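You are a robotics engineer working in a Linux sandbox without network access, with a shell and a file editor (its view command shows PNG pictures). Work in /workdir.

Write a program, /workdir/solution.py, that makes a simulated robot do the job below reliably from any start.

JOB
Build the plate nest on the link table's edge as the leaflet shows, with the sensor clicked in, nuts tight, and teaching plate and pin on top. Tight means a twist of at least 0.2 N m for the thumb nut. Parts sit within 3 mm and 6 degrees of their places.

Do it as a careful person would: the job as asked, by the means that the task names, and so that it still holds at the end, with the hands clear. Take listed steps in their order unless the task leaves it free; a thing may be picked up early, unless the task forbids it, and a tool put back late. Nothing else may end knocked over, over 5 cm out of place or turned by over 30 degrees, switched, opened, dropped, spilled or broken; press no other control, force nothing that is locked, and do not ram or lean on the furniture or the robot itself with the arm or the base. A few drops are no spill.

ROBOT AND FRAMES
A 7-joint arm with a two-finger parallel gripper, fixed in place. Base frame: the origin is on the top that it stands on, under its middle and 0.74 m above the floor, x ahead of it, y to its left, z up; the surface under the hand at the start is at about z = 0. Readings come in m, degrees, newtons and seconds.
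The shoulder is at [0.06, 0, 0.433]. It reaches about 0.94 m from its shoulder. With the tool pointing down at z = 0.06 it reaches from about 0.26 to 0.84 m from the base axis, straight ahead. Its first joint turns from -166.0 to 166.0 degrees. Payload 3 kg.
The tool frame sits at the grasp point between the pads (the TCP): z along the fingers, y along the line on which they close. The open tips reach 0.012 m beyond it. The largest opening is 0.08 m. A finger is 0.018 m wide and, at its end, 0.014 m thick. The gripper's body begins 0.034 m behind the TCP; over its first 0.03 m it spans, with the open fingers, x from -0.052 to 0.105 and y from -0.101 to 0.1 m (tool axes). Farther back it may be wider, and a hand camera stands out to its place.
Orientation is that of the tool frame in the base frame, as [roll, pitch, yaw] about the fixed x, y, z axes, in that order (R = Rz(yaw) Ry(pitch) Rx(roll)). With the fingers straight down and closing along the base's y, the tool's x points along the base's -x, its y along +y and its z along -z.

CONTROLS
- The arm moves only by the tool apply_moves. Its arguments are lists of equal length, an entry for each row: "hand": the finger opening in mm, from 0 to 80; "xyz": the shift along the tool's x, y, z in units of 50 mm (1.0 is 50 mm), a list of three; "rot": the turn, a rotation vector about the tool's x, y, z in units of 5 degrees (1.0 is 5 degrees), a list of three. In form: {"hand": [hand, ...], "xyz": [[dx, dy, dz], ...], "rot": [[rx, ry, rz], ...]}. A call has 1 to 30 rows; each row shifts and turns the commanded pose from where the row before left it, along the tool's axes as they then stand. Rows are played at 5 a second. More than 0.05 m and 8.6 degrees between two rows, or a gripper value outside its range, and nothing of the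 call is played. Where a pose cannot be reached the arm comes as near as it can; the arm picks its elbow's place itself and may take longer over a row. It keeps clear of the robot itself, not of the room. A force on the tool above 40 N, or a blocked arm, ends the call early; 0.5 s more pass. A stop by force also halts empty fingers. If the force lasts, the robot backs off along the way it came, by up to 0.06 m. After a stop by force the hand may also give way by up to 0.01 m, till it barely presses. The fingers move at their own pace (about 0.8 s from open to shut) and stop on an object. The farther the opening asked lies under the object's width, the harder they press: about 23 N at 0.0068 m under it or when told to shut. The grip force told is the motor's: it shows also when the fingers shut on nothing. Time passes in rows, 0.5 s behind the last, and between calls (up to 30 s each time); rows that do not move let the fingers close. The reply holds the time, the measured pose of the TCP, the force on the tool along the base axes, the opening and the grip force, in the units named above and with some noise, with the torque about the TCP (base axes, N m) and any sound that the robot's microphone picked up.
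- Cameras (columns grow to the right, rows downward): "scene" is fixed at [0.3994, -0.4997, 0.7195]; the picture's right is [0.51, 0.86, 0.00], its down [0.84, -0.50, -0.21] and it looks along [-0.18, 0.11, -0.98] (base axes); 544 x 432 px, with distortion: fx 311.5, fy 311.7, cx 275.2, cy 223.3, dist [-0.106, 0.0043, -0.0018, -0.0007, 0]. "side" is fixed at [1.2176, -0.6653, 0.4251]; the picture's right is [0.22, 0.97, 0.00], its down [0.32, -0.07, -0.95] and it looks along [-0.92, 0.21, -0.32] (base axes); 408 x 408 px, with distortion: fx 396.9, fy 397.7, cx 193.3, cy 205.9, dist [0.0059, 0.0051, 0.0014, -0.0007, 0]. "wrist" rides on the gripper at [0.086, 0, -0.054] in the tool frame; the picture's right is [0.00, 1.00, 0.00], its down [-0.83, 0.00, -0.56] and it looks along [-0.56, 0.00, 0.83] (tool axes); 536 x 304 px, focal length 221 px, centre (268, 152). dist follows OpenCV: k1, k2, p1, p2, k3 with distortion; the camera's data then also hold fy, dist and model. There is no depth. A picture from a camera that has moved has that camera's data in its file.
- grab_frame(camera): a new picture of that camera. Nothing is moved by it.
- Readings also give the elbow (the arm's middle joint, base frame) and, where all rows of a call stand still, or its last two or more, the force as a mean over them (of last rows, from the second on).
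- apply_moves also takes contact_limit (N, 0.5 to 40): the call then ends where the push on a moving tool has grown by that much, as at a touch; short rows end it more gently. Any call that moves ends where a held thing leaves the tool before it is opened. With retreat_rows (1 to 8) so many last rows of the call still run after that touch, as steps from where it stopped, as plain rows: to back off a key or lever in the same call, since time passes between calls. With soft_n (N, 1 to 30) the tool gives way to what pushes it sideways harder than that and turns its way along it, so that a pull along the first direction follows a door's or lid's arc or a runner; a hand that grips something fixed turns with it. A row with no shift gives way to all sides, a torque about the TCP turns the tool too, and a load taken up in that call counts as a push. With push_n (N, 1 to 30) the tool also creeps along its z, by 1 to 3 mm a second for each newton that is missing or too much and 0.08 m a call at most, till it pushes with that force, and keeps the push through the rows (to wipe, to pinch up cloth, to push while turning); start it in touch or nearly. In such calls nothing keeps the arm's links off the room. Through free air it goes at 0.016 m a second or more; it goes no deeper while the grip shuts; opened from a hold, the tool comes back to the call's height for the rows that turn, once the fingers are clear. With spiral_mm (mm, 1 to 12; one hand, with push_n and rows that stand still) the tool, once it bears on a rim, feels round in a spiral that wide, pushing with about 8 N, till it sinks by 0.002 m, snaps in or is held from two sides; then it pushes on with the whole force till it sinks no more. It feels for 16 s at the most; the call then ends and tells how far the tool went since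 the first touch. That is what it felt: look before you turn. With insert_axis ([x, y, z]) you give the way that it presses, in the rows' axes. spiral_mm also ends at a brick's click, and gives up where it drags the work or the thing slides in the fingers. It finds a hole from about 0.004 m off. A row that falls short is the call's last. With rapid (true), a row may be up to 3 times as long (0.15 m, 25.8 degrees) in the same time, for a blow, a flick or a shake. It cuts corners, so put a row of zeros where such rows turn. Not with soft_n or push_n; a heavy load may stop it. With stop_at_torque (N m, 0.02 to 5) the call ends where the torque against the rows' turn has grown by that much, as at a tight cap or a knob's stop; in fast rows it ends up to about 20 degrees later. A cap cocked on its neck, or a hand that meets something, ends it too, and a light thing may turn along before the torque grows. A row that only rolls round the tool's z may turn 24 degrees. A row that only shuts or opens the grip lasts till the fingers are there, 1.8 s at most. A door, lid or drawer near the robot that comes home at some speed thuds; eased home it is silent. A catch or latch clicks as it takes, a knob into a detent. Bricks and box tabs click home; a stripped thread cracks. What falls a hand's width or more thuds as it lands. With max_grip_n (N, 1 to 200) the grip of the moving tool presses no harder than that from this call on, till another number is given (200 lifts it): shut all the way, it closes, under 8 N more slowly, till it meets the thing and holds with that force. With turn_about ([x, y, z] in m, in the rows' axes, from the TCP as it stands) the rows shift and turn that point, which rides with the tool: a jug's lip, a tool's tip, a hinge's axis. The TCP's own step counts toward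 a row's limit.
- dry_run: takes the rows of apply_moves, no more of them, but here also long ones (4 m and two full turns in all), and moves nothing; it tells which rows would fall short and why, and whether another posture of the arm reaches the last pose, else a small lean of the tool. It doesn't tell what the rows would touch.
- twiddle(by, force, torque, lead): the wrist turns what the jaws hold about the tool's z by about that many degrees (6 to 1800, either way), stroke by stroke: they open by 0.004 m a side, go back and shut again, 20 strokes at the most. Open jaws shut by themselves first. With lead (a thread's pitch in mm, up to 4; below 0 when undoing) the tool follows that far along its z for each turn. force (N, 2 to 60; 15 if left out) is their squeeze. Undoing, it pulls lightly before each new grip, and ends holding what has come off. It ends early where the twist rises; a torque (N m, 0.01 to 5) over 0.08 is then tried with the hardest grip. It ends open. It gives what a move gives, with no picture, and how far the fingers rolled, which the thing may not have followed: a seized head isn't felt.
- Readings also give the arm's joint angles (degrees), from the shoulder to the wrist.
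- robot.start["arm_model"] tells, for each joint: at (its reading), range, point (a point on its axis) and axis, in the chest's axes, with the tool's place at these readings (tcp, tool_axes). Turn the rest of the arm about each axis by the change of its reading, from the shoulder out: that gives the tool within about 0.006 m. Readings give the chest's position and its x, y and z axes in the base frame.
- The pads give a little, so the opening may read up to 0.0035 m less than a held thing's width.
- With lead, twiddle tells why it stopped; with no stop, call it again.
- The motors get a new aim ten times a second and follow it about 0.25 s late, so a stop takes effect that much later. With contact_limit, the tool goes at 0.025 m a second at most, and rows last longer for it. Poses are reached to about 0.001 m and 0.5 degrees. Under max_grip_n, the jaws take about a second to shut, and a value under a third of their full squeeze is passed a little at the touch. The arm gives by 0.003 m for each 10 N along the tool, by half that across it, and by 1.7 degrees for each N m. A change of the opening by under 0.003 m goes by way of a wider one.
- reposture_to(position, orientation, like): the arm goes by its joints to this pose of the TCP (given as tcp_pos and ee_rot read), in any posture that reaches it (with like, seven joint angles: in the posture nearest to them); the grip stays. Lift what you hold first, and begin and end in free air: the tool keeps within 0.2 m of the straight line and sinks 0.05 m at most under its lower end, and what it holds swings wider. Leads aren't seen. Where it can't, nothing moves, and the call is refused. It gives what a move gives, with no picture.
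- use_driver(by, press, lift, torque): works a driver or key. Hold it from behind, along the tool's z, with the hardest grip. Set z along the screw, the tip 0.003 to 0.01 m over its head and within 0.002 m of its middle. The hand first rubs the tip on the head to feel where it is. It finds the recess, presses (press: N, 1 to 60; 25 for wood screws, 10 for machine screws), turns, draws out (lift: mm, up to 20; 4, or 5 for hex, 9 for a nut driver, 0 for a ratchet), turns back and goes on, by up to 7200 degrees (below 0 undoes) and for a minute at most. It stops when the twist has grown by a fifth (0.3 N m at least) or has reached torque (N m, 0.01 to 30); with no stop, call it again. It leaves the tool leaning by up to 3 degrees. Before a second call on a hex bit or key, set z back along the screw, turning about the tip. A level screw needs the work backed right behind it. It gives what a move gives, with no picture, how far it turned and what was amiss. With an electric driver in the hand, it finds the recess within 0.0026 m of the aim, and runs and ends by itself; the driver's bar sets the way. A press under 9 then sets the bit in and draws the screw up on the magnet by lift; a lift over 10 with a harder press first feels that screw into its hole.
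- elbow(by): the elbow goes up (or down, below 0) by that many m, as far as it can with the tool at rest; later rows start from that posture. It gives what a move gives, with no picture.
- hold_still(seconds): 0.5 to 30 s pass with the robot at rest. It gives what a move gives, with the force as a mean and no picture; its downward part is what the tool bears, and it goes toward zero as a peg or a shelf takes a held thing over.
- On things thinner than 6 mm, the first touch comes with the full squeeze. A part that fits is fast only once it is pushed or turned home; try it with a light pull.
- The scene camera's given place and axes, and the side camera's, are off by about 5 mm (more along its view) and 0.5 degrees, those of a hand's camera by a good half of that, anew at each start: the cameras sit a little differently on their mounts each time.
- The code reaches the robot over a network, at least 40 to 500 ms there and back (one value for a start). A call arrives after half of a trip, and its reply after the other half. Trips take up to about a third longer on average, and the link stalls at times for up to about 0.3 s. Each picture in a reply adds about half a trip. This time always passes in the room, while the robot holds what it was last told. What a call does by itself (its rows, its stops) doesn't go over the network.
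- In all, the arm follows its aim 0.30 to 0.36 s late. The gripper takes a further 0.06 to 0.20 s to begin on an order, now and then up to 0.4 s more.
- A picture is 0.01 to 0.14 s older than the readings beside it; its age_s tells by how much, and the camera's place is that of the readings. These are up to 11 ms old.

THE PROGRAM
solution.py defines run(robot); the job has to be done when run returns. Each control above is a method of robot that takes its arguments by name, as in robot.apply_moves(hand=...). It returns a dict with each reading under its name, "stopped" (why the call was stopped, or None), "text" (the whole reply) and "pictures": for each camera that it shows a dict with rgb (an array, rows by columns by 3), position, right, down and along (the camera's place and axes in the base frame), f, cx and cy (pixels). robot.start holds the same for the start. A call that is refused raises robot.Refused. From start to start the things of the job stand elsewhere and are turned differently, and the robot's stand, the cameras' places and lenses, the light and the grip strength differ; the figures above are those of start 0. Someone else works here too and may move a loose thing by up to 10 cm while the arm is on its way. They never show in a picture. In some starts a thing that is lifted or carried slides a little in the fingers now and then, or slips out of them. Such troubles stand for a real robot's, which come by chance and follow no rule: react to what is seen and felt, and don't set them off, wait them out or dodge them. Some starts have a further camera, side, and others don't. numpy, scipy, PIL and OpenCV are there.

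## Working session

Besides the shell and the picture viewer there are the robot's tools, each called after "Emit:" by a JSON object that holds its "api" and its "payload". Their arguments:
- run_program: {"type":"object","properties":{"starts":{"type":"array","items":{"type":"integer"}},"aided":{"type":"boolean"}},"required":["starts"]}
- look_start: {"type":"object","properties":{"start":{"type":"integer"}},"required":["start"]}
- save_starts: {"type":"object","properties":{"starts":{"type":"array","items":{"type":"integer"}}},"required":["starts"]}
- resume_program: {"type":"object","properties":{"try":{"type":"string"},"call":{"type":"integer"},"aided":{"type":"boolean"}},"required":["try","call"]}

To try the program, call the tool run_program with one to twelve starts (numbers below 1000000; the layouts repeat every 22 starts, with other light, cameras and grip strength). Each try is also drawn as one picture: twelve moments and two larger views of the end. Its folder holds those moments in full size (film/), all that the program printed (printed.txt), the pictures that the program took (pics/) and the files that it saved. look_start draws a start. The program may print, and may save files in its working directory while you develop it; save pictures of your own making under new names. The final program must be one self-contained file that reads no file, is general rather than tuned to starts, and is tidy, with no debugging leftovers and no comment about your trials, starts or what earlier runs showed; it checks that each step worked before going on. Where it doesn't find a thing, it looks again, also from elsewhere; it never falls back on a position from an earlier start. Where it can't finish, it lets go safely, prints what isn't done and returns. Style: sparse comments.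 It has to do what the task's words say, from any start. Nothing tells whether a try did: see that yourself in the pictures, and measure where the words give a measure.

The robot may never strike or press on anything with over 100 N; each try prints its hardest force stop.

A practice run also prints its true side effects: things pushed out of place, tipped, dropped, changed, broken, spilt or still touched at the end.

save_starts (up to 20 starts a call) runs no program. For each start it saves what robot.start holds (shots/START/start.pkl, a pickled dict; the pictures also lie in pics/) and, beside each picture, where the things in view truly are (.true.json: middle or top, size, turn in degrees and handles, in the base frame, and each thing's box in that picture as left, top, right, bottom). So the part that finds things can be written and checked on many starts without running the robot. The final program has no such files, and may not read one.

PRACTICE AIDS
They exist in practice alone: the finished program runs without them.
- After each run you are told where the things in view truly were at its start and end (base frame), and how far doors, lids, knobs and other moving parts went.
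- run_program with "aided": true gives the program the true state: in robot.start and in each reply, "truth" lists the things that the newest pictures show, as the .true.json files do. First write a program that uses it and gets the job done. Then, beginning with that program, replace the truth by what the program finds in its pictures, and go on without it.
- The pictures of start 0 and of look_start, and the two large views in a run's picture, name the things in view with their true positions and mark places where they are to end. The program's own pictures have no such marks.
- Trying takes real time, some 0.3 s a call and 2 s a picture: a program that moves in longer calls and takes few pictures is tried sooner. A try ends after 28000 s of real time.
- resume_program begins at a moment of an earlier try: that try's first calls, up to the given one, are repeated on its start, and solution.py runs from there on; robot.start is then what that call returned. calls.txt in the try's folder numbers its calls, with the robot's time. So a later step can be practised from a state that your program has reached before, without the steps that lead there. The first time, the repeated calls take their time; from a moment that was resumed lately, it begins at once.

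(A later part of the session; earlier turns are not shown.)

```bash
cd /workdir && cat src/h_plan.py
```

```text
# ---------------------------------------------------------------- planning

def across(*headings):
    return [turn(z=heading * DEG)[:3, 1] for heading in headings]


PAD, PAD_MIDDLE, HOVER = 8.7 * MM, 3 * MM, 65 * MM
NUT_GRIP, NUT_OPEN = 18 * MM, 36
ALL_ROUND, LENGTHWISE = across(*range(0, 360, 15)), (UP, -UP)
Hold = collections.namedtuple('Hold', 'width middle floor axes asides offsets', defaults=[()])
HOLDS = {  # in mm: where the pads take a part, what they must stay above, how they close and how far off they may sit
    'sensor': Hold(15.8, (0, 0, 26), 8, ALL_ROUND, (0, 3, 6)),
    'spacer': Hold(43.6, (0, 0, 10), 0, across(0, 180), (0, 10, 20, 30), (12,)),
    'deck': Hold(49.8, (0, 0, 5), 0, across(0, 180), (0, 10, 20), (10,)),
    'nut': Hold(25.8, (0, 0, 11), 0, ALL_ROUND, (0, 3, 6), (11, 22)),
    'guide': Hold(21.8, (0, 0, 24), 12, across(0, 90, 180, 270), (0, 4, 8, 11)),
    'plate': Hold(28.0, (0, 0, 20), 7.2, ALL_ROUND, (0, 3, 6), (11, 21)),
    'pin': Hold(16.0, (0, 0, 29), 18, ALL_ROUND, (0, 3, 6)),
}
TOWS = {  # further holds, good only for getting a part into the open
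    'sensor': [Hold(35.0, (0, 0, 17.5), 0, LENGTHWISE, (0, 3))],
    'spacer': [Hold(18.0, (0, j * 13, 9), 0, LENGTHWISE, (0, 15)) for j in SIDES],
    'nut': [Hold(16.7, (0, 0, 8.3), 0, LENGTHWISE, (0, 3, 6), (12, 24))],
    'guide': [Hold(42.6, (0, 0, 21.3), 0, LENGTHWISE, (0, 3))],
    'pin': [Hold(49.0, (0, 0, 24.7), 0, LENGTHWISE, (0, 3))],
}
PINCHES = {  # holds that do not bear a part's weight but can drag it
    'deck': [Hold(36.5, (i * 56.7, j * 40, 5), 0, across(90, 270), (0,)) for i, j in CORNERS],
}
ASKEW = {  # in degrees: tilts from which a part comes upright by itself when it is let go
    'spacer': ((58, 0, 0),), 'nut': ((0, 14, 0), (0, -14, 0)),
}
ENTRY = {  # how deep a part goes into its place
    'sensor': BRACKET_Z - LINK_Z, 'spacer': STUD_Z - BRACKET_Z, 'deck': STUD_Z - DECK_Z + 10, 'nut': STUD_Z - THREAD_Z,
    'guide': 12, 'plate': 10, 'pin': 19,
}
PRESS_SPOTS = {  # where a fingertip can bear on a part to slide it, in each quarter of its top
    'spacer': ((18, 0), (33, 11)), 'deck': ((20, 0), (58, 0)), 'plate': ((45, 0), (0, 30), (48, 28)), 'nut': ((0, 0),),
}
Plan = collections.namedtuple('Plan', 'cost grasp goal')
NO_PLAN = Plan(np.inf, None, None)


def crowding(gap):
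    return 4 * np.exp(-gap / (2.5 * MM))


def strain(joints):
    """The cost of a stretched arm or a wrist near the end of its turn."""
    roll = abs(joints[6] / DEG + 45)
    return 0.03 * max(45 - joints[3] / DEG, 0) ** 1.5 + 0.3 * max(-26 - joints[5] / DEG, 0) + 0.002 * roll + 0.1 * max(roll - 140, 0)


class Grasp:
    """A way to take a part where it lies. With an offset, one finger first sweeps the part to the middle."""

    def __init__(self, part, pose, slant, hold, axis, pitch, rise, aside, offset):
        closing, self.tows = pose[:3, :3] @ axis, hold is not HOLDS[part.kind]
        self.width, self.span, self.offset = hold.width, hold.width + 2 * abs(offset), offset * MM
        yaw = np.arctan2(-closing[0], closing[1])
        floor = apply(pose, part.shape.corners)[:, 2].min() + hold.floor * MM * upright(pose)
        middle = apply(pose, np.array(hold.middle) * MM) + aside * MM * np.array([np.cos(yaw), np.sin(yaw), 0])
        tips = PAD * (abs(np.sin(pitch * DEG)) + np.cos(pitch * DEG))
        above = max(floor + tips + 2.6 * MM - middle[2], 0) + rise * MM
        centred = backed(tool_pose(middle + above * UP, yaw, pitch * DEG), PAD_MIDDLE)
        self.tool, self.grip = slant @ centred @ shift(y=self.offset), inverse(centred) @ pose
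        self.family = (hold.middle, tuple(axis) if part.fold or not upright(pose) else (), pitch, aside, rise)
        self.cost = 0.04 * lean(self.tool) + 0.003 * max(abs(pitch) - 20, 0) ** 2 + 1.5 * abs(aside) / max(*hold.asides, 1)
        self.cost += 0.3 * rise if above < tips or not rise else np.inf
        self.cost += self.tows * (2.5 + 0.04 * abs(pitch)) + 0.7 * np.sqrt(abs(offset))
        self.opening = self.approach = self.exit = self.like = self.effort = None

    @classmethod
    def all(cls, part, pose, holds=None):
        rises = (0, 3.5, 7) if part.slant(pose) > 5 * DEG else (0,)
        slant, pose = pose @ inverse(part.levelled(pose)), part.levelled(pose)
        pitches = (-30, -20, -10, -5, 0, 5, 10, 20, 30, 37, 44) if upright(pose) else (-34, -28, -20, -10, 0, 10, 20, 30, 38, 45)
        found = [cls(part, pose, slant, hold, axis, pitch, rise, *shifts)
                 for hold in holds or [HOLDS[part.kind]] + TOWS.get(part.kind, [])
                 for axis in hold.axes if abs(pose[2, :3] @ axis) < 0.13 for pitch in pitches for rise in rises
                 for shifts in {(i * a, 0) for a in hold.asides for i in SIDES} | {(0, i * o) for o in hold.offsets for i in SIDES}]
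        return sorted((grasp for grasp in found if grasp.cost < np.inf), key=lambda grasp: grasp.cost)


class Planner:
    """Chooses how to take one part from among other things, and where to put it."""

    def __init__(self, scene, model, part, things=None):
        self.scene, self.model, self.part = scene, model, part
        self.room = Room(scene.known(part) if things is None else things, model)
        self.grasps = {}

    def reaching(self, grasp):
        """The cost of getting the fingers round the part."""
        room, tool = self.room, grasp.tool
        if room.hand_gap(tool, grasp.span + 5) < 0 or HAND.depth(apply(grasp.grip, self.part.skin)).min() < 3 * MM:
            return np.inf
        if grasp.offset and room.gap(self.part.shape, tool @ grasp.grip) < 2 * MM:
            return np.inf
        bumps = sum(distance(tool, bump) < 0.012 and abs(tool[:3, 1] @ bump[:3, 1]) > 0.85 for bump in self.scene.bumps)
        for flip in (0, 1, -1):
            joints = room.posture(tool, flip=flip)
            if joints is not None:
                grasp.like = joints if flip else None
                return self.way_in(grasp) + strain(joints) + 3.5 * bumps + 2.5 * abs(flip)
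        return np.inf

    def taking(self, grasp):
        """The cost of getting the fingers round the part and the part out of its place."""
        cost = self.reaching(grasp)
        grasp.exit = self.way_out(grasp) if cost < np.inf else None
        return np.inf if grasp.exit is None else cost + 20 * np.linalg.norm(grasp.exit)

    def way_in(self, grasp):
        """Chooses the opening and two poses to come by, along the fingers or else from the side; gives the cost."""
        room, tool = self.room, grasp.tool
        over = apply(tool @ grasp.grip, self.part.shape.corners)[:, 2].max() - tool[2, 3] + 0.018
        openings = [min(grasp.span + spare, 80) for spare in (14, 9, 5)]
        ways = [(0, backed(tool, HOVER), backed(tool, 0.045))]
        ways += [(3, shift(*way) @ raised(tool, HOVER), raised(tool, over)) for way in compass(0.05, 8)]
        for extra, hover, knee in ways:
            if room.hand_gap(hover, openings[0]) > 5 * MM and all(room.posture(pose, grasp.like) is not None for pose in (hover, knee)):
                path = [blend(tool, knee, t) for t in (0, 0.3, 0.6, 1)] + [blend(knee, hover, 0.5)]
                gaps = [(min(room.hand_gap(pose, opening) for pose in path), opening) for opening in openings]
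                options = [(crowding(gap) + crowding((opening - grasp.span) * MM / 2), opening) for gap, opening in gaps if gap > 0]
                if options:
                    cost, grasp.opening = min(options)
                    grasp.approach = [inverse(tool) @ hover, inverse(tool) @ knee]
                    return cost + extra
        return np.inf

    def way_out(self, grasp):
        """The sideways move, if any is needed, after which the part can rise."""
        def gaps(tool):
            return np.array([self.room.gap(self.part.shape, tool @ grasp.grip), self.room.hand_gap(tool, grasp.width)])

        tool = raised(grasp.tool, 2 * MM)
        least = np.minimum(gaps(tool) - 0.5 * MM, (2.5 * MM, 1.5 * MM))
        ways = [way for length in (6, 12, 20, 32, 48) for way in compass(length * MM, 12)]
        for way in [np.zeros(3)] + ways:
            out = shift(*way) @ tool
            path = [raised(out, h * MM) for h in (30, 40, 20, 10, 50, 70)] + [blend(tool, out, t) for t in (1, 0.6, 0.3)]
            if all(np.all(gaps(pose) > least) for pose in path) and self.room.posture(raised(out, 0.07), grasp.like) is not None:
                return way
        return None

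    def leaving(self, grasp, goal, entry):
        """The cost of bringing the held part down onto the goal, so deep into a seat, and letting it go."""
        room, tool = self.room, goal @ inverse(grasp.grip)
        if lean(tool) > 64 or room.hand_gap(tool, grasp.width + 7) < -0.5 * MM:
            return np.inf
        above = raised(tool, entry + 0.035)
        gap = min(room.hand_gap(pose, grasp.width + 7) for pose in (
            raised(tool, 6 * MM), blend(tool, above, 0.5), above, backed(raised(tool, 3 * MM), 0.03)))
        joints = room.posture(tool) if gap > 0 else None
        if joints is None or room.posture(above) is None:
            return np.inf
        return crowding(gap) + (0.05 if entry else 0.02) * lean(tool) + strain(joints)

    def best_leaving(self, grasp, goal, entry):
        """The cheapest of the goal's alike turns."""
        count = self.part.fold or 24
        goals = [goal @ turn(z=2 * np.pi * i / count) for i in range(count)]
        return min(((self.leaving(grasp, goal, entry), goal) for goal in goals), key=lambda pair: pair[0])

    def best(self, pose, goal, entry, limit):
        """The cheapest way under the limit to bring the part from this pose to the goal."""
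        if pose.tobytes() not in self.grasps:
            self.grasps[pose.tobytes()] = Grasp.all(self.part, pose)
        plan, leavings = NO_PLAN, {}
        for grasp in self.grasps[pose.tobytes()]:
            if grasp.cost + leavings.get(grasp.family, [0])[0] + 0.4 >= limit or (entry and grasp.tows):
                continue
            if grasp.effort is None:
                grasp.effort = grasp.cost + self.taking(grasp)
            if grasp.effort < limit:
                if grasp.family not in leavings:
                    cost, turned = self.best_leaving(grasp, goal, entry)
                    leavings[grasp.family] = cost, turned @ inverse(grasp.grip)
                cost, tool = leavings[grasp.family]
                if grasp.effort + cost < limit:
                    limit = grasp.effort + cost
                    plan = Plan(limit, grasp, tool @ grasp.grip)
        return plan

    def takes(self, pose):
        return any(self.taking(grasp) < 9 for grasp in Grasp.all(self.part, pose))

    def to_seat(self, pose, seat, limit=13.0):
        return self.best(pose, seat, ENTRY[self.part.kind] * MM, limit)

    def openness(self, places):
        """For places on the table: the room round the part there, and what crowding and reach would cost."""
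        radius = np.linalg.norm((places - self.model.shoulder)[:, :2], axis=1)
        free = self.scene.inland(places) + 0.03
        for thing, height in itertools.product(self.room.things, (0.005, 0.04, 0.085)):
            free = np.minimum(free, thing.bulk.depth(apply(inverse(thing.pose), places + height * UP)) - 3 * thing.berth)
        size = self.part.shape.high[:2].min()
        free = np.where(self.scene.inland(places) > self.part.shape.radius + 0.02, free - size, -1)
        return free, 25 * np.maximum(0.08 - free, 0) + 12 * np.maximum(np.abs(radius - 0.52) - 0.13, 0)

    def stopovers(self, near, rest):
        """Poses in the open in which the part can be let go for a new grasp, each with the pose that it then rests in."""
        part, places = self.part, disc(0.78, 0.02) + self.model.shoulder * (1, 1, 0)
        free, cost = self.openness(places)
        cost = cost + 2 * np.linalg.norm(places - near, axis=1)
        spots = distinct(places[free > 0.015][np.argsort(cost[free > 0.015])][:250], 0.06)[:6]
        tilts = ASKEW.get(part.kind, ()) if upright(rest) else [14 * i * np.cross(UP, rest[:3, 2]) for i in SIDES]
        for release in [rest] + [grounded(part.shape, turn(*np.radians(tilt)) @ rest) for tilt in tilts]:
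            count = 8 if release[2, 2] < 0.999 else 8 // (part.fold or 8)
            for place in (shift(*spot) @ turn(z=i * np.pi / 4) for spot in spots for i in range(count)):
                if min(self.room.gap(part.shape, place @ pose) for pose in (release, rest)) > 12 * MM:
                    yield place @ release, place @ rest

    def to_stopover(self, pose, rest, later, seat, limit):
        """A way to a place where, as things will stand later, the part is handy."""
        for release, settled in later.stopovers(pose[:3, 3], rest):
            plan = self.best(pose, release, 0, limit)
            if plan.grasp and later.handy(settled, seat):
                return plan
        return NO_PLAN

    def handy(self, pose, seat):
        """Whether the part is easy to seat from there or, if it lies on its side, to stand up."""
        return (self.to_seat(pose, seat, 5.5) if upright(pose) else self.to_stopover(pose, np.eye(4), self, seat, 12)).grasp

    def fingertip_poses(self, pose):
        """Tool poses in which the shut fingertips bear on the part."""
        top = self.part.shape.solids[0][1, 0, 2] / MM
        spots = {(i * x, j * y, top) for x, y in PRESS_SPOTS.get(self.part.kind, ()) for i, j in CORNERS if self.part.standing(pose)}
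        spots = [apply(pose, np.array(spot) * MM) for spot in sorted(spots, key=np.linalg.norm)]
        return [tool_pose(spot, yaw * DEG, pitch * DEG) @ shift(9 * MM * np.sign(pitch), 0, -11.7 * MM)
                for pitch in (0, 12, -12, 24, -24, 36) for spot in spots for yaw in range(0, 360, 20)]

    def hand_clear(self, tool, opening):
        return self.room.hand_gap(tool, opening) > 1.5 * MM and self.room.posture(tool) is not None

    def shoves(self, pose, later, spins):
        """Free ways along the table towards the open, the best first; each is a list of ever longer moves."""
        room, shape = self.room, self.part.shape
        centre, least = apply(pose, shape.centre) * (1, 1, 0), min(room.gap(shape, pose) - 0.5 * MM, 4 * MM)
        ways = disc(0.2, 0.0125)
        ways = ways[np.argsort(later.openness(centre + ways)[1] + 4 * np.linalg.norm(ways, axis=1))]
        for way, spin in itertools.product(distinct(ways, 0.02), spins):
            count = int((np.linalg.norm(way) + abs(spin) * shape.radius) / (10 * MM))
            moves = [shift(*t * way) @ about(centre, turn(z=t * spin)) for t in np.linspace(0, 1, count + 1)[1:]]
            if count > 1 and all(room.gap(shape, move @ pose) > least for move in moves[::-1]):
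                yield moves

    def shove(self, pose, tools, opening, spins, later, seat):
        """One of the tool poses, and the moves by which it gets the part along the table to where it is handy."""
        for moves in itertools.islice(self.shoves(pose, later, spins), 14 * len(spins) if tools else 0):
            clear = (i for i, tool in enumerate(tools) if all(self.hand_clear(move @ tool, opening) for move in moves[::-2]))
            index = next(clear, None)
            if index is not None and later.handy(moves[-1] @ pose, seat):
                return index, moves
        return None, None

    def drag(self, pose, later, seat):
        """A pinch on the part, and the moves to drag it by."""
        holds = PINCHES.get(self.part.kind) if upright(pose) else None
        options = [(grasp.cost + self.reaching(grasp), grasp) for grasp in holds and Grasp.all(self.part, pose, holds) or ()]
        grasps = [grasp for cost, grasp in sorted(options, key=lambda option: option[0])[:16] if cost < 14]
        index, moves = self.shove(pose, [grasp.tool for grasp in grasps], 45, np.radians([0, 30, -30, 60, -60]), later, seat)
        return moves and (grasps[index], moves)

    def slide(self, pose, later, seat):
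        """Where to press on the part with a fingertip, and the way to slide it."""
        room, itself = self.room, Room([self.part.at(pose)], self.model)
        tools = (tool for tool in self.fingertip_poses(pose) if itself.hand_gap(raised(tool, 3 * MM), 0) > 1.5 * MM
                 and all(self.hand_clear(place, 0) for place in (tool, raised(tool, 0.03), backed(tool, HOVER))))
        tools = sorted(itertools.islice(tools, 30), key=lambda tool: crowding(room.hand_gap(tool, 0) / 2) + 0.04 * lean(tool)
                       + strain(room.posture(tool)))
        index, moves = self.shove(pose, tools, 0, [0], later, seat)
        return moves and (tools[index], moves[-1][:3, 3])

    def behind(self, pose, way):
        """Tool poses in which the shut fingertips stand ready to push the part that way."""
        ahead, skin = unit(way), apply(pose, self.part.skin)
        aside, centre = np.cross(UP, ahead), apply(pose, self.part.shape.centre)
        for pitch, offset, quarter in itertools.product((0, 15, -15, 30, -30, 44), (0, 6, -6, 12, -12), range(4)):
            tool = tool_pose((0, 0, 0), np.arctan2(ahead[1], ahead[0]) + quarter * np.pi / 2, pitch * DEG)
            tips = apply(tool, grid((-9, 9), (-14, 14), [11.7]) * MM)
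            low = tips[tips[:, 2] < tips[:, 2].min() + 1 * MM]
            across = (skin - centre) @ aside - offset * MM
            if np.abs(across).min() < 6 * MM:
                back = (tips @ ahead).max() - ((skin[np.abs(across) < 16 * MM] - centre) @ ahead).min() + 3 * MM
                place = centre + (offset * MM - low.mean(0) @ aside) * aside - back * ahead
                yield shift(*place[:2], skin[:, 2].min() + 3.5 * MM - low[0, 2]) @ tool

    def push(self, pose, later):
        """Where to begin pushing the part with the fingertips, and the way."""
        itself = Room([self.part.at(pose)], self.model)
        for moves in itertools.islice(self.shoves(pose, later, [0]), 80):
            way = moves[:6][-1][:3, 3]
            for tool in self.behind(pose, way):
                path = (tool, shift(*way) @ tool, shift(*way / 2) @ tool, backed(tool, 0.03), backed(tool, HOVER))
                if all(self.hand_clear(place, 0) for place in path) and min(itself.hand_gap(path[i], 0) for i in (0, 3)) > 1 * MM:
                    return tool, way
        return None

    def stroke(self, seat):
        """The yaw from which an upright hand can turn a nut farthest, and how far."""
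        outward = np.arctan2(*(seat[:3, 3] - self.model.shoulder)[1::-1])
        yaws = outward + np.arange(360, 89, -15) * DEG
        tools = [tool_pose(seat[:3, 3] + NUT_GRIP * UP, yaw) for yaw in yaws]
        clear = [self.room.hand_gap(tool, NUT_OPEN) > 0 and self.room.posture(tool) is not None for tool in tools]
        runs = [[yaws[i] for i in run] for free, run in itertools.groupby(range(len(yaws)), clear.__getitem__) if free]
        run = max(runs, key=len, default=[0.0])
        return run[0], run[0] - run[-1]
```

```bash
cd /workdir && sed -n 1,260p src/i_build.py
```

```text
# ---------------------------------------------------------------- building

PITCH, TIGHT = 1 * MM / (2 * np.pi), 0.3


def loose(part):
    """The further leeway of a part that leans on something."""
    return leeway_of(0, 0, 2, 3, 3, 0) * (part.slant(part.pose) > 0.5 * DEG)


class Builder(Explorer):
    def __init__(self, robot):
        super().__init__(robot)
        self.named = {part.name: part for part in self.scene.parts}
        self.tight = set()

    def seat(self, part):
        """The thing that a part goes onto, and the part's place in that thing's frame."""
        rank = [other for other in self.scene.parts if other.kind == part.kind].index(part)
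        if part.kind == 'guide':
            i, j = CORNERS[rank]
            return self.named['deck'], shift(i * GUIDE_X * MM, j * GUIDE_Y * MM, -2 * MM) @ turn(z=np.arctan2(j, i) - 45 * DEG)
        if part.kind == 'nut':
            return self.scene.link, shift(SIDES[rank] * STUD_X * MM, 0, (DECK_Z if part in self.tight else THREAD_Z) * MM)
        if part.kind == 'plate':
            return self.named['deck'], shift(z=31.2 * MM)
        if part.kind == 'pin':
            return self.named['plate'], shift(z=10.8 * MM)
        return self.scene.link, shift(z={'sensor': LINK_Z, 'spacer': BRACKET_Z, 'deck': DECK_Z - 10}[part.kind] * MM)

    def goal(self, part):
        base, local = self.seat(part)
        return (base.pose if base.seated or base is self.scene.link else self.goal(base)) @ local

    def planner(self, part, *absent):
        return Planner(self.scene, self.arm.model, part, self.scene.known(part, *absent))

    def planner_in_turn(self, part, tidied=False):
        """A planner that sees the parts before this one in their places; unless tidied, also where they lie now."""
        earlier = [other for other in self.scene.parts[:self.scene.parts.index(part)] if not other.seated]
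        things = self.scene.known(part, *earlier * tidied) + [other.at(self.goal(other)) for other in earlier]
        return Planner(self.scene, self.arm.model, part, things)

    def forget(self, part):
        self.last_seen[part], part.pose, part.seated = part.centre, None, False

    def lose(self, part, reason):
        self.forget(part)
        raise Trouble(f'the {part} {reason}')

    def find(self, part):
        """Looks for a part, first in its seat if it was last seen near there."""
        last, goal = self.last_seen.get(part), self.goal(part)
        if last is not None and part is self.undone()[0] and np.linalg.norm((last - goal[:3, 3])[:2]) < 0.04:
            part.pose = goal
            fit = self.look_closer(part) and self.seat_fit(part, leeway_of(3, 3, 3, 4, 4, 4))
            note('in seat?', fit)
            there = bool(fit) and fit.edge > 0.36 and fit.present
            part.seated = there and part.kind != 'sensor' and self.home(part, fit)
            part.pose = goal if part.seated else fit.pose if there else None
        found = self.survey([part], self.scene.link.centre if last is None else last, 0.12, fallen=True)
        self.last_seen.pop(part, None)
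        return found

    def neighbours(self, part):
        """The loose parts close to a part, the nearest first."""
        others = [t for t in self.scene.known(part) if t in self.scene.parts and not t.seated and distance(t.pose, part.pose) < 0.15]
        return sorted(others, key=lambda other: distance(other.pose, part.pose))

    def look_again(self, part):
        """Corrects the places of a part and of its loose neighbours by a new picture; tells how far the part was off."""
        earlier = [] if part.standing(part.pose) else self.scene.nearest(self.views, part.centre)[:2]
        self.views = []
        views, before = [self.look()], part.pose

        def nearby(thing):
            return search(thing, [thing.pose], disc(8 * MM, 2 * MM), 2 * MM, views, self.scene.known(thing), LYING + loose(thing))

        for thing in self.neighbours(part):
            if views[0].shows(apply(thing.pose, thing.spots), self.scene.known(thing)).mean() > 0.8:
                fit = nearby(thing)
                thing.pose = fit.pose if fit.present and fit.edge > 0.35 else thing.pose
                if fit.edge < 0.12 and fit.colour < 0.2:
                    note('GONE', thing, fit)
                    self.forget(thing)
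        others, leeway = self.scene.known(part), LYING + loose(part)
        fits = [nearby(part), polish(part, before, views, others, leeway)]
        if max(fit.edge for fit in fits) < 0.27:
            fits += [fit for fit in self.scene.fits(part, views, False) if fit.edge > 0.35 and self.scene.room_for(part, fit.pose)]
        fit = max(fits, key=lambda fit: (fit.present, fit.score))
        if earlier:
            joint = max((polish(part, pose, earlier + views, others, leeway, spread=3) for pose in (before, fit.pose)), key=lambda f: f.score)
            if judge(part, joint.pose, views, others)[0] > 0.7 * fit.edge:
                fit, self.views = joint, earlier + views
        note('hover', part, fit, len(self.views), ((fit.pose - before)[:3, 3] / MM).round(1))
        if not fit.present:
            self.scene.letdowns.append((part.kind, part.centre))
            self.lose(part, 'is not where it was')
        part.pose = fit.pose
        return part.pose @ inverse(before)

    def holding(self):
        return self.arm.gap > self.held.width - 6

    def check_hold(self):
        if not self.holding():
            raise Trouble(f'the {self.held} has left the fingers')

    def grab(self, part, grasp, cost):
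        """Shuts the fingers on a part, provided that the grasp still has a finite cost after a close look."""
        arm = self.arm
        self.travel(grasp.tool @ grasp.approach[0], grasp.opening, grasp.like)
        planned, grasp.tool = grasp.tool, self.look_again(part) @ grasp.tool
        if distance(planned, grasp.tool) > 5 * MM or angle_between(planned, grasp.tool) > 20 * DEG \
                or cost(self.planner(part), grasp) == np.inf:
            raise Replan
        if not arm.play([grasp.tool @ grasp.approach[1], grasp.tool, grasp.tool], grasp.opening, contact_limit=6):
            self.scene.bumps.append(grasp.tool)
            self.lose(part, 'could not be got at')
        self.look()
        others = self.scene.known(part)
        fit = polish(part, part.pose, self.views, others, leeway_of(2, 2, 0.6, 0.01, 0.01, 3) + loose(part))
        note('at', part, fit, ((fit.pose - part.pose)[:3, 3] / MM).round(1), 'arm', ((inverse(grasp.tool) @ arm.pose)[:3, 3] / MM).round(1))
        best = best_way_round(part, fit, self.views, others, LYING + loose(part), 0.06)
        if not best.present:
            self.lose(part, 'is not between the fingers')
        if best is not fit:
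            note('other way', best)
            part.pose = best.pose
            raise Trouble(f'the {part} lies another way round')
        if not arm.play([arm.aim] * 2, 0) or abs(arm.gap - grasp.width + 0.5) > 3.5:
            note('gap', arm.gap)
            arm.grip(max(grasp.opening, arm.gap + 3))
            self.scene.bumps.append(grasp.tool)
            self.lose(part, 'was missed')
        note('gap', round(arm.gap, 1), arm.reading['finger_force'])
        seen, middle = shift(y=grasp.offset) @ inverse(arm.pose) @ fit.pose, apply(grasp.grip, part.shape.centre)
        swing = about(middle, turn(y=rotvec(seen @ inverse(grasp.grip))[1]))
        part.grip = shift(*(apply(seen, part.shape.centre) - middle) * (1, 0, 1)) @ swing @ grasp.grip
        self.held, self.views, part.seated, part.width = part, [], False, grasp.width

    def take(self, part, grasp):
        self.grab(part, grasp, Planner.taking)
        start = raised(self.arm.aim, 2 * MM)
        self.move([start, shift(*grasp.exit) @ start, raised(shift(*grasp.exit) @ start, 0.05)], step=0.02)
        self.check_hold()

    def check_grip(self, view):
        """Finds how the held part sits in the fingers; it may have slid down or swung."""
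        part, tool, others = self.held, self.arm.pose, self.scene.known(self.held)
        self.check_hold()
        firm, steps = leeway_of(1, 1, 0.5, 1, 1, 1.5), np.arange(-12, 13, 2) * MM
        swings = [tool @ turn(y=angle * DEG) @ part.grip for angle in range(-24, 25, 4)]
        fits = [(0.0, polish(part, part.pose, [view], others, firm)),
                (0.06, search(part, [part.pose], grid([0], [0], np.arange(-15, -1, 1.5) * MM), 1.5 * MM, [view], others, firm)),
                (0.17, search(part, swings, grid(steps, [0], steps) @ tool[:3, :3].T, 2 * MM, [view], others,
                              leeway_of(3, 0.7, 3, 1, 5, 1.5), tool[:3, :3]))]
        handicap, fit = max(fits, key=lambda pair: pair[1].edge - pair[0])
        note('grip', 'SLID' * (handicap > 0), *[f'e{f.edge:.2f} {twist_of(inverse(tool) @ f.pose, part.grip, part)}' for _, f in fits])
        part.pose, part.grip = fit.pose, inverse(tool) @ fit.pose

    def let_go(self, part):
        arm = self.arm
        self.held, self.views = None, []
        self.scene.give_berth(wide=True)
        part.pose = arm.pose @ part.grip
        self.move([arm.aim], part.width + 8)
        self.move([raised(arm.aim, 2 * MM), backed(raised(arm.aim, 2 * MM), 0.055)], step=0.02)

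    def set_down(self, part, goal):
        self.travel(raised(goal @ inverse(part.grip), 0.03))
        self.check_grip(self.look())
        tool, early = goal @ inverse(part.grip), 3 * MM + 0.1 * part.shape.radius
        self.move([raised(tool, 0.02), raised(tool, early + 3 * MM)], contact_limit=5)
        self.arm.play([raised(tool, -3 * MM)], step=1.5 * MM, contact_limit=2.5)
        note('down', ((self.arm.pose - tool)[:3, 3] / MM).round(1))
        self.check_hold()
        if self.arm.pose[2, 3] > tool[2, 3] + early:
            raise Trouble(f'the {part} did not come down on the table')
        self.let_go(part)
        part.pose = goal
        if part.slant(goal) > 2 * DEG:
            self.forget(part)
        elif not upright(goal):
            self.look_closer(part)

    def line_up(self, part, goal):
        """Brings the held part just over its seat, as one picture of both shows them; gives the tool's pose when it is in."""
        base, entry = self.seat(part)[0], ENTRY[part.kind] * MM
        self.travel(raised(goal @ inverse(part.grip), entry + 0.02))
        for _ in range(3):
            view, expected = self.look(), goal @ inverse(part.grip)
            self.check_grip(view)
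            seen = polish(base, base.pose, [view], self.scene.known(base), leeway_of(1.2, 1.2, 1, 0.2, 0.2, 1))
            tool = seen.pose @ inverse(base.pose) @ goal @ inverse(part.grip)
            note('base', base, seen, ((seen.pose - base.pose)[:3, 3] / MM).round(1))
            if distance(tool, expected) < 2.5 * MM and angle_between(tool, expected) < 3 * DEG:
                break
            if self.planner(part).leaving(part, goal, entry) == np.inf:
                raise Trouble(f'the {part} sits awry in the fingers')
            self.move([raised(tool, entry + 0.012)] * 3, contact_limit=6)
        self.move([raised(tool, entry + 6 * MM), raised(tool, entry + 2.5 * MM)], step=6 * MM)
        return tool

    def insert(self, part, goal):
        arm, tool = self.arm, self.line_up(part, goal)
        arm.sounds = []
        for _ in range(4):
            before = arm.pose[2, 3]
            arm.press(7 if part.kind == 'nut' else 11, spiral_mm=4)
            short = arm.pose[2, 3] - tool[2, 3]
            note('press', ((arm.pose - tool)[:3, 3] / MM).round(1), arm.sounds)
            self.check_hold()
            if short < 2.2 * MM or before - arm.pose[2, 3] < 1.5 * MM:
                break
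        if short > 3 * MM and not (part.kind == 'sensor' and 'snap' in arm.sounds[-1:]):
            raise Trouble(f'the {part} does not go in')
        if part.kind == 'sensor' and not self.clicked():
            raise Trouble('the sensor does not click in')
        self.let_go(part)
        part.pose = self.goal(part)
        self.check_seat(part)

    def clicked(self):
        """Whether the sensor was heard to snap in, or else holds against a light pull."""
        arm = self.arm
        if 'snap' not in arm.sounds[-1:]:
            arm.press(22)
            arm.play([raised(arm.aim, 1.5 * MM)] * 3)
        if 'snap' in arm.sounds[-1:]:
            return True
        holds = not arm.play([raised(arm.aim, 5 * MM)], step=0.5 * MM, contact_limit=2.5)
        arm.press(11)
        return holds or 'snap' in arm.sounds[-1:]

    def seat_fit(self, part, leeway):
        """How the part sits in its seat, or on the way down to it."""
        others, goal = self.scene.known(part), self.goal(part)
        moves = grid([0], [0], np.arange(3, ENTRY[part.kind] + 5, 1.5) * MM)
        down = polish(part, goal, self.views, others, leeway_of(0.7, 0.7, 1, 1.5, 1.5, 2))
        proud = search(part, [goal], moves, 1.5 * MM, self.views, others, leeway)
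        note('seat', part, down, ((down.pose - goal)[:3, 3] / MM).round(1), round(angle_between(down.pose, goal) / DEG, 1), f'proud e{proud.edge:.2f}', ((proud.pose - goal)[:3, 3] / MM).round(1))
        return best_way_round(part, proud if down.edge < 0.65 * proud.edge else down, self.views, others, leeway, 0.1)

    def home(self, part, fit):
        goal = self.goal(part)
        off = (fit.pose - goal)[:3, 3]
        plain = fit.edge > (0.14 if part.colour == 'steel' else 0.24)
        return plain and max(np.hypot(*off[:2]), off[2]) < 2.5 * MM and angle_between(fit.pose, goal) < 4.5 * DEG

    def check_seat(self, part):
        """Looks whether the part is in its place; in doubt, also from other sides."""
        part.pose = self.goal(part)
        for attempt in range(3):
            self.look_closer(part) if attempt else self.look()
            fit = self.seat_fit(part, leeway_of(1, 1, 3, 2, 2, 2))
            part.seated = self.home(part, fit)
            if part.seated:
```

```bash
cd /workdir && sed -n 261,520p src/i_build.py
```

```text
                return
        if fit.edge < 0.3:
            self.lose(part, 'is not in its place')
        part.pose = fit.pose
        raise Trouble(f'the {part} is not right down in its place')

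    def tighten(self, nut):
        """Spins a nut down its stud in strokes, slowly for the last turn, then step by step up to the torque."""
        arm, link = self.arm, self.scene.link
        seat = link.pose @ shift(*self.seat(nut)[1][:2, 3], DECK_Z * MM)
        yaw, stroke = self.planner(nut).stroke(seat)
        if stroke < 40 * DEG:
            raise Hopeless('there is no room to turn the nuts')
        left = max(nut.pose[2, 3] - seat[2, 3], 0)

        def tool(angle):
            return tool_pose(seat[:3, 3] + (NUT_GRIP + max(left, 0)) * UP, yaw - angle)

        self.travel(raised(tool(0), 0.035), NUT_OPEN + 4)
        self.move([tool(0)] * 2, contact_limit=6)
        angle, stalls = 0.0, 0
        while left > -4 * MM and stalls < 30:
            if angle > stroke - 5 * DEG:
                self.move([arm.aim], NUT_OPEN)
                self.move([tool(angle)])
                arm.roll(-angle, 0, 23 * DEG)
                angle = 0.0
            if arm.opening:
                self.move([arm.aim], 0)
                if abs(arm.gap - HOLDS['nut'].width) > 4:
                    self.move([arm.aim], NUT_OPEN)
                    self.lose(nut, 'is not on its stud')
            before = arm.aim
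            if stalls:
                step = 4 * DEG
                arm.roll(step, 0, 2.5 * DEG)
            else:
                fast = left > 1 * MM
                step = min(stroke - angle, (left - 0.9 * MM) / PITCH if fast else 140 * DEG)
                if not arm.roll(step, PITCH * step, (23 if fast else 5) * DEG, stop_at_torque=0.12):
                    step, stalls = (rotvec(inverse(before) @ arm.aim)[2] + 0.3) % (2 * np.pi) - 0.3, -3
            angle, left, torque = angle + step, left - PITCH * step, arm.reading['wrist_torque'][2]
            note('turn', round(step / DEG), f'left {left / MM:.1f}', torque, ((arm.pose - tool(angle))[:3, 3] / MM).round(1), arm.reading['ft_force'], arm.reading.get('heard', ''))
            nut.pose = raised(seat, max(left, 0))
            if torque >= TIGHT or (stalls > 14 and torque > 0.24):
                break
            stalls = stalls + 1 if stalls < 0 or torque > 0.09 else 0
        self.move([arm.aim], NUT_OPEN + 4)
        self.move([raised(arm.aim, 0.05)], step=0.02)
        self.views = []
        self.tight.add(nut)
        try:
            self.check_seat(nut)
            if torque < 0.24:
                raise Trouble(f'the {nut} does not get tight')
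        except Trouble:
            self.tight.remove(nut)
            nut.seated = nut.pose is not None
            raise

    def reach_for(self, part, tool):
        """Shuts the fingers short of a pose by the part, and corrects that pose by a close look."""
        self.travel(backed(tool, HOVER), 30)
        corrected = self.look_again(part) @ tool
        if distance(corrected, tool) > 4 * MM:
            raise Replan
        self.move([self.arm.aim], 0)
        return corrected

    def leave(self, part, moved):
        """Takes the fingertips away from a part that they have moved."""
        part.pose, self.views = shift(*moved[:2, 3]) @ part.pose, []
        self.forget(part)
        clear = shift(*-2 * MM * unit(moved[:3, 3])) @ raised(self.arm.aim, 5 * MM)
        self.move([clear, backed(clear, HOVER)], step=0.02)

    def slide(self, part, tool, way):
        """Draws a part along the table under a fingertip."""
        arm, tool = self.arm, self.reach_for(part, tool)
        self.move([raised(tool, 0.02), raised(tool, 6 * MM)], contact_limit=5)
        arm.play([raised(tool, -4 * MM)], step=1.5 * MM, contact_limit=3)
        arm.press(8, way * min(1, 0.1 / np.linalg.norm(way)))
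        note('slid', ((arm.pose - tool)[:3, 3] / MM).round(1), (way / MM).round())
        self.leave(part, arm.pose - tool)

    def push(self, part, tool, way):
        arm, tool = self.arm, self.reach_for(part, tool)
        if arm.play([backed(tool, 0.03), backed(tool, 0.01), tool], contact_limit=5):
            arm.play([shift(*way) @ tool], step=5 * MM, contact_limit=8)
        note('pushed', ((arm.pose - tool)[:3, 3] / MM).round(1), (way / MM).round())
        self.leave(part, arm.pose - tool)

    def drag(self, part, grasp, moves):
        """Draws a part along the table by a corner."""
        self.grab(part, grasp, Planner.reaching)
        start = raised(self.arm.aim, 0.5 * MM)
        self.arm.play([move @ start for move in moves[::-2][::-1]])
        note('dragged', self.arm.gap, self.arm.reading['ft_force'])
        self.let_go(part)
        self.look_again(part)

    def bring_out(self, part, direct=np.inf):
        """Moves a part to where it will be handy, if that is safer than the direct way to its seat; tells whether it did."""
        now, later, seat, stuck = self.planner(part), self.planner_in_turn(part), self.goal(part), direct == np.inf
        plan = now.to_stopover(part.pose, np.eye(4), later, seat, min(direct - 2.5, 14))
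        sides = [rest for rest in part.rests if abs(rest[2, 2]) < 0.5]
        if stuck and sides and not plan.grasp and not upright(part.pose):
            plan = now.to_stopover(part.pose, max(sides, key=lambda rest: rest[2, :3] @ part.pose[2, :3]), later, seat, 14)
        drag = now.drag(part.pose, later, seat) if min(direct, plan.cost) > 9 else None
        note('OUT', part, round(plan.cost, 1), plan.grasp and (plan.grasp.tows, plan.grasp.family[2:], plan.grasp.offset), drag and ('drag', drag[0].family, twist_of(drag[1][-1] @ part.pose, part.pose, part)))
        if drag:
            self.drag(part, *drag)
        elif plan.grasp:
            self.take(part, plan.grasp)
            self.set_down(part, plan.goal)
        return bool(drag or plan.grasp)

    def nudge(self, part):
        """Moves a part that the fingers cannot get round with their tips; tells whether it did."""
        now, later = self.planner(part), self.planner_in_turn(part)
        slide = now.slide(part.pose, later, self.goal(part))
        push = None if slide else now.push(part.pose, later)
        note('NUDGE', part, slide and slide[1], push and (round(lean(push[0])), push[1]))
        if slide:
            self.slide(part, *slide)
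        elif push:
            self.push(part, *push)
        return bool(slide or push)

    def make_room(self, part):
        """Moves a loose neighbour that keeps the hand from a part; tells whether it did."""
        return any(self.planner(part, other).takes(part.pose) and self.bring_out(other) for other in self.neighbours(part)[:3])

    def clear_way(self):
        """Parts that would be hard to take in their turn are moved out before the nest stands in the way."""
        for part in self.scene.parts[2:]:
            if part.pose is not None and not part.seated:
                direct = self.planner_in_turn(part, tidied=True).to_seat(part.pose, self.goal(part)).cost
                if direct > 6.5 and not self.bring_out(part, direct) and direct == np.inf:
                    self.bring_out(part) if self.make_room(part) else self.nudge(part)

    def advance(self, part):
        """One step towards having the part in its place."""
        if part.seated:
            return self.tighten(part)
        if part.pose is None:
            if not self.find(part):
                raise Hopeless(f'the {part} is nowhere to be seen')
            return None
        plan = self.planner(part).to_seat(part.pose, self.goal(part))
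        note('PLAN', part, round(plan.cost, 1), plan.grasp and (plan.grasp.family[2:], plan.grasp.offset))
        if plan.cost > 7 and self.bring_out(part, plan.cost):
            return None
        if plan.grasp:
            self.take(part, plan.grasp)
            return self.insert(part, plan.goal)
        if self.make_room(part):
            return None
        if self.scene.wide:
            return self.scene.give_berth(wide=False)
        if self.nudge(part):
            return None
        self.scene.letdowns.append((part.kind, part.centre))
        return self.lose(part, 'cannot be reached')

    def back_off(self):
        """Gets the hand, and what it still holds, into free space."""
        arm, part = self.arm, self.held
        if part:
            part.pose = arm.pose @ part.grip
            if not self.holding():
                self.held, self.views = None, []
                self.forget(part)
        for _ in range(4):
            if self.room().margin(arm.pose, arm.gap, self.held) > 13 * MM:
                break
            arm.play([raised(arm.aim, 0.025) if self.held else backed(arm.aim, 0.025)], step=0.0125)

    def put_away(self):
        """Sets the held part down in the open."""
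        part = self.held
        planner = self.planner(part)
        for rest in part.rests:
            for stop, _ in planner.stopovers(self.arm.pose[:3, 3], rest):
                cost, goal = planner.best_leaving(part, stop, 0)
                if cost < 7:
                    return self.set_down(part, goal)
        raise Hopeless(f'there is no place to set the {part} down')

    def deliver(self, again):
        """After a trouble with a part still in hand: to its seat once more if its turn has come, else onto the table."""
        part = self.held
        self.check_grip(self.look())
        cost, goal = self.planner(part).best_leaving(part, self.goal(part), ENTRY[part.kind] * MM)
        if again and part is self.undone()[0] and part.width == HOLDS[part.kind].width and cost < 9:
            self.insert(part, goal)
        else:
            self.put_away()

    def undone(self):
        return [part for part in self.scene.parts if not part.seated or (part.kind == 'nut' and part not in self.tight)]

    def build(self):
        self.explore()
        self.work(False)

    def work(self, cleared):
        tries = collections.Counter()
        while self.undone():
            part = self.undone()[0]
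            tries[part] += 1
            if tries[part] > 30:
                raise Hopeless(f'the {part} could not be fitted')
            checkpoint(self)
            try:
                if self.held:
                    self.deliver(tries[part] % 3)
                elif set(self.last_seen) - {part}:
                    self.find(next(lost for lost in self.last_seen if lost is not part))
                elif not cleared:
                    self.clear_way()
                    cleared = True
                else:
                    self.advance(part)
            except Replan:
                continue
            except Trouble as trouble:
                print(f'Trying again: {trouble}.')
                note('TROUBLE', trouble)
                self.back_off()

    def withdraw(self):
        if self.held:
            self.back_off()
        if self.held:
            self.put_away()
        self.back_off()
        self.arm.play([raised(self.arm.aim, 0.06)], 80)


def run(robot):
    builder = Builder(robot)
    try:
        builder.build()
    except (Hopeless, Trouble) as reason:
        print(f'Stopping: {reason}.')
    builder.withdraw()
    undone = builder.undone()
    print('Not done: ' + ', '.join(map(str, undone)) if undone else 'The plate nest is built.')
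```

```bash
cd /workdir && cat dev/data.py dev/off.py dev/t30.py dev/t31.py dev/rec.py dev/resume.py dev/x_at.py dev/x_push.py dev/load.py; cat /tmp/ed.py; ls runs | tail -20
```

```text
import pickle,glob,numpy as np
from truth import layout
from load import *
KIND={'corner guide':'guide','height spacer':'spacer','nest deck':'deck','plate sensor':'sensor','teaching pin':'pin','teaching plate':'plate','thumb nut':'nut','parts holder':'holder','leaflet':'leaflet'}
def true_poses(s):
    out=[]
    for t in layout(s):
        if t['name'] not in KIND: print(t);continue
        out.append((KIND[t['name']],shift(t['centre'][0],t['centre'][1],0)@turn(z=t['yaw']*DEG),t))
    return out
def surveys():
    return {int(f.split('start')[1].split('/')[0]):pickle.load(open(f,'rb')) for f in sorted(glob.glob('/workdir/runs/008_start*/log.pkl'))}
def logged(run):
    """[(index, picture, pose, gap)] of a try"""
    L=pickle.load(open(f'/workdir/runs/{run}/log.pkl','rb'));last=L['start'];out=[]
    for i,(n,kw,r,t) in enumerate(L['log']):
        if isinstance(r,str): continue
        if n=='grab_frame': out.append((i+1,r['pictures'][kw['camera']],reading_pose(last),last['finger_gap']/MM))
        elif 'tcp_pos' in r: last=r
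    return L,out
def mount_of(run):
    import re
    m=re.search(r'mount \[(.*?)\] \[(.*?)\]',''.join(open(f).read() for f in glob.glob(f'/workdir/runs/{run}/*.txt')))
    return np.r_[np.array(m[1].split(),float)*MM,np.array(m[2].split(),float)*DEG]
import re
np.set_printoptions(suppress=True,linewidth=200)
_LOG={}
def view_of(run,call):
    """a View of a logged picture, with the run's calibration"""
    if run not in _LOG:
        L,P=logged(run);lens=Lens()
        m=re.search(r'mount \[(.*?)\] \[(.*?)\]',open(f'/workdir/runs/{run}/notes.txt').read())
        if m: lens.mount=np.r_[np.array(m[1].split(),float)*MM,np.array(m[2].split(),float)*DEG]
        for i,p,t,g in P[:6]: View(p,lens,t,g)
        _LOG[run]=({i:(p,t,g) for i,p,t,g in P},lens)
    P,lens=_LOG[run];p,t,g=P[call]
    return View(p,lens,t,g)
def state_of(run,call):
    n=max(k for k in [int(f.split('state')[1][:-4]) for f in glob.glob(f'/workdir/runs/{run}/state*.pkl')] if k<=call)
    st=pickle.load(open(f'/workdir/runs/{run}/state{n}.pkl','rb'));s=Scene()
    for t in [s.link,s.leaflet,s.holder]+s.parts: t.pose,t.grip,t.seated=st['things'][t.name]
    s.table=st['table'];return s
from data import *
import load,time
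def note(*a): print('   ',*a)
def twist_of(a,b,part): return ((apply(a,part.shape.centre)-apply(b,part.shape.centre))/MM).round(1).tolist()
load.note=note;load.twist_of=twist_of
class Fake:
    Refused=Exception
    def __init__(s,start): s.start=start
def builder(run,call):
    L=pickle.load(open(f'/workdir/runs/{run}/log.pkl','rb'))
    b=Builder(Fake(L['start']));b.scene=state_of(run,call);b.named={p.name:p for p in b.scene.parts}
    b.tight={p for p in b.scene.parts if p.kind=='nut' and p.seated}
    for n in('drag','slide','take','set_down','push'): setattr(b,n,lambda *a,n=n:print('    DO',n))
    return b
def stuck(run,call,name,calls):
    b=builder(run,call);p=b.named[name];f=f'/tmp/pose_{run}_{call}.npy'
    if not os.path.exists(f):
        p.pose=None;V=[view_of(run,c) for c in calls]
        np.save(f,next(x for x in b.scene.fits(p,V,True,V[-1].on_plane(V[-1].centre,0)[0]) if x.likely and b.scene.room_for(p,x.pose)).pose)
    p.pose=np.load(f);return b,p
CASES=[('021_start21',52,'sensor',(49,51)),('021_start8',753,'pin',(750,752)),('021_start19',99,'spacer',(96,98)),('021_start8',37,'sensor',(34,36))]
from off import *
import data
from montage import montage
PINS=[('021_start8',722,732,(396,368)),('021_start8',745,800,(587,-34)),('024_start101',300,331,(377,-351)),('024_start107',311,339,(411,-351)),('024_start107',346,410,(391,-330)),('019_start64',341,348,(410,155))]
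def speck(v):
    size=int(24*MM*v.focal/v.eye[2])|1
    m=cv2.GaussianBlur(1-v.colours['table'],(0,0),0.7)
    return cv2.morphologyEx(m,cv2.MORPH_TOPHAT,cv2.getStructuringElement(cv2.MORPH_ELLIPSE,(size,size)))
def variants(v):
    a=copy.copy(v);a.colours=dict(v.colours,steel=speck(v))
    b=copy.copy(v.tints);b.colours=a.colours
    c=copy.copy(a);c.edges={0:0.65*(a.edges[0]+b.edges[0]/1.35)}
    return a,b,c
if __name__=='__main__':
  import load;load.suited=lambda views,*a:views
  ims=[]
  for run,a,b,(x,y) in PINS:
    view_of(run,state_of and [k for k in logged(run)[1] if k[0]>=a][0][0]);s=state_of(run,a);p=s.parts[-1];o=s.known(p)
    V=[view_of(run,c) for c in data._LOG[run][0] if a<=c<=b]
    V=[v for v in V if v.shows(np.array([[x,y,8]])*MM+np.array(compass(.02,6)),o).mean()>.6][:7]
    W=[variants(v) for v in V]
    poses=[shift(x*MM,y*MM,0)@q for q in headings(p,p.rests[1],3*MM)]
    f=search(p,poses,disc(.012,1.5*MM),1.5*MM,[w[0] for w in W],o)
    print(run,f,(apply(f.pose,p.shape.centre)/MM).round(1))
    for w in W:
        out=[]
        for u in w:
            g=polish(p,f.pose,[u],o,LYING);r=polish(p,p.lookalikes(f.pose)[0],[u],o,LYING,spread=3)
            out.append(f'e{g.edge:.2f} c{g.colour:.2f} lead {g.score-r.score:5.2f} off {np.linalg.norm(apply(g.pose,p.shape.centre)-apply(f.pose,p.shape.centre))/MM:.1f} {angle_between(g.pose,f.pose)/DEG:.0f}')
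        print(f'   px{g.pixels:4.0f}',' | '.join(out))
    ims+=[np.ascontiguousarray(V[0].image[...,::-1].astype(np.uint8)),np.dstack([(255*W[0][0].colours['steel']).astype(np.uint8)]*3)]
  montage(ims,4,'view/m.png',['']*len(ims))
from t30 import *
import load;load.suited=lambda views,*a:views
SET=[]
for run,a,b,(x,y) in PINS:
    view_of(run,[k for k in logged(run)[1] if k[0]>=a][0][0]);s=state_of(run,a);p=s.parts[-1];o=s.known(p)
    C=[c for c in data._LOG[run][0] if a<=c<=b and view_of(run,c).shows(np.array([[x,y,8]])*MM+np.array(compass(.02,6)),o).mean()>.6][:9]
    W=[variants(view_of(run,c))[2] for c in C]
    poses=[shift(x*MM,y*MM,0)@q for q in headings(p,p.rests[1],3*MM)]
    f=search(p,poses,disc(.012,1.5*MM),1.5*MM,W,o)
    SET.append((run,a,C,f.pose));print(run,f,(apply(f.pose,p.shape.centre)/MM).round(1))
pickle.dump(SET,open('/tmp/pins.pkl','wb'))
rows=[]
for run,a,C,pose in SET:
    row=[]
    for c in (C+C*9)[:9]:
        v=view_of(run,c);ax=pose[:3,2];side=unit(np.cross(ax,v.eye-pose[:3,3]))
        u,w=np.meshgrid(np.arange(-8,58,.4)*MM,np.arange(-13,13,.4)*MM)
        px=v.project(pose[:3,3]+u[...,None]*ax+w[...,None]*side)
        row.append(np.vstack([sample(v.image,px)[...,::-1],np.dstack([255*sample(speck(v),px)]*3)]))
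    rows.append(np.hstack(row))
cv2.imwrite('view/m.png',np.vstack(rows))
import pickle,time,traceback,glob,os
LOG=open('notes.txt','w');LOUD=False
T0=[time.time(),None]
def note(*a):
    r=T0[1]
    print(f'[{len(r.log)}]' if r else '',*a,flush=True,file=LOG)
    if LOUD: print(f'[{len(r.log)}]' if r else '',*a,flush=True)
def twist_of(a,b,part):
    return ((apply(a,part.shape.centre)-apply(b,part.shape.centre))/MM).round(1).tolist()+(rotvec(a@inverse(b))/DEG).round(1).tolist()
def checkpoint(b):
    s=b.scene
    pickle.dump(dict(things={t.name:(t.pose,t.grip,t.seated) for t in [s.link,s.leaflet,s.holder]+s.parts},table=s.table,lens=b.lens.__dict__,
      held=b.held and b.held.name,tight=[t.name for t in b.tight],last={t.name:p for t,p in b.last_seen.items()},opening=b.arm.opening,width=b.held and b.held.width),open(f'state{len(T0[1].log)}.pkl','wb'))
class Recorder:
    def __init__(s,robot): s.robot,s.start,s.Refused,s.log=robot,robot.start,robot.Refused,[]
    def __getattr__(s,name):
        def call(**kw):
            t=time.process_time()
            try: r=getattr(s.robot,name)(**kw)
            except s.Refused as e:
                s.log.append((name,kw,str(e),t));note('REFUSED',name,str(e)[:200]);raise
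            s.log.append((name,kw,r,t))
            if r.get('stopped'): note('STOP',name,str(r['stopped'])[:140])
            return r
        return call
_run=run
def run(robot):
    r=Recorder(robot);T0[1]=r
    try: _run(r)
    except Exception: traceback.print_exc(file=__import__('sys').stdout)
    finally:
        pickle.dump(dict(start=r.start,log=r.log),open('log.pkl','wb'));print('cpu',round(time.process_time()),'real',round(time.time()-T0[0]),'calls',len(r.log))
def resumed(robot,run,state):
    old=pickle.load(open(f'/workdir/runs/{run}/log.pkl','rb'))['start'];now=robot.start
    robot.start=old;b=Builder(robot);b.arm.take(now,rebase=True)
    st=pickle.load(open(f'/workdir/runs/{run}/state{state}.pkl','rb'));s=b.scene
    for t in [s.link,s.leaflet,s.holder]+s.parts:
        t.pose,t.grip,t.seated=st['things'][t.name]
        if t.name==st['held']: b.held=t;t.width=st.get('width') or HOLDS[t.kind].width
    s.table=st['table'];b.lens.__dict__.update(st['lens']);b.arm.opening=st['opening']
    b.tight={b.named[n] for n in st.get('tight',[])};b.last_seen={b.named[n]:p for n,p in st.get('last',{}).items()}
    return b
RUN,STATE,NAME='021_start21',52,'sensor'
def run(robot):
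    b=resumed(robot,RUN,STATE);p=b.named[NAME]
    undone=b.undone
    b.undone=lambda:[] if p.seated else undone()
    p.pose=p.pose if p.pose is not None else shift(.4,.36,0);b.forget(p);b.find(p)
    for _ in range(3):
        try:
            if b.nudge(p): break
        except Replan: pass
    try: b.work(True)
    except Hopeless as e: print('Stop',e)
    b.withdraw()
import glob,os,sys
os.environ['OPENBLAS_NUM_THREADS']='1'
def source(): return ''.join(open(f).read() for f in sorted(glob.glob('/workdir/src/[a-z]_*.py')))
if __name__=='__main__':
    s=source()
    for f in sys.argv[1:]: s+='\n\n'+open(f).read()
    open('/workdir/solution.py','w').write(s)
else:
    for f in sorted(glob.glob('/workdir/src/[a-z]_*.py')): exec(compile(open(f).read(),f,'exec'),globals())
def sub(f,a,b,n=1):
    s=open('/workdir/src/'+f).read();assert s.count(a)>=1,(f,a);open('/workdir/src/'+f,'w').write(s.replace(a,b) if n==0 else s.replace(a,b,n))
def between(f,a,b,new):
    s=open('/workdir/src/'+f).read();i=s.index(a);j=s.index(b,i+1) if b else len(s);open('/workdir/src/'+f,'w').write(s[:i]+new+s[j:])
019_start64
020_start64
021_start19
021_start21
021_start3
021_start8
022_start21
023_start21
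024_start100
024_start101
024_start102
024_start103
024_start104
024_start105
024_start106
024_start107
024_start108
024_start109
024_start110
024_start111
```

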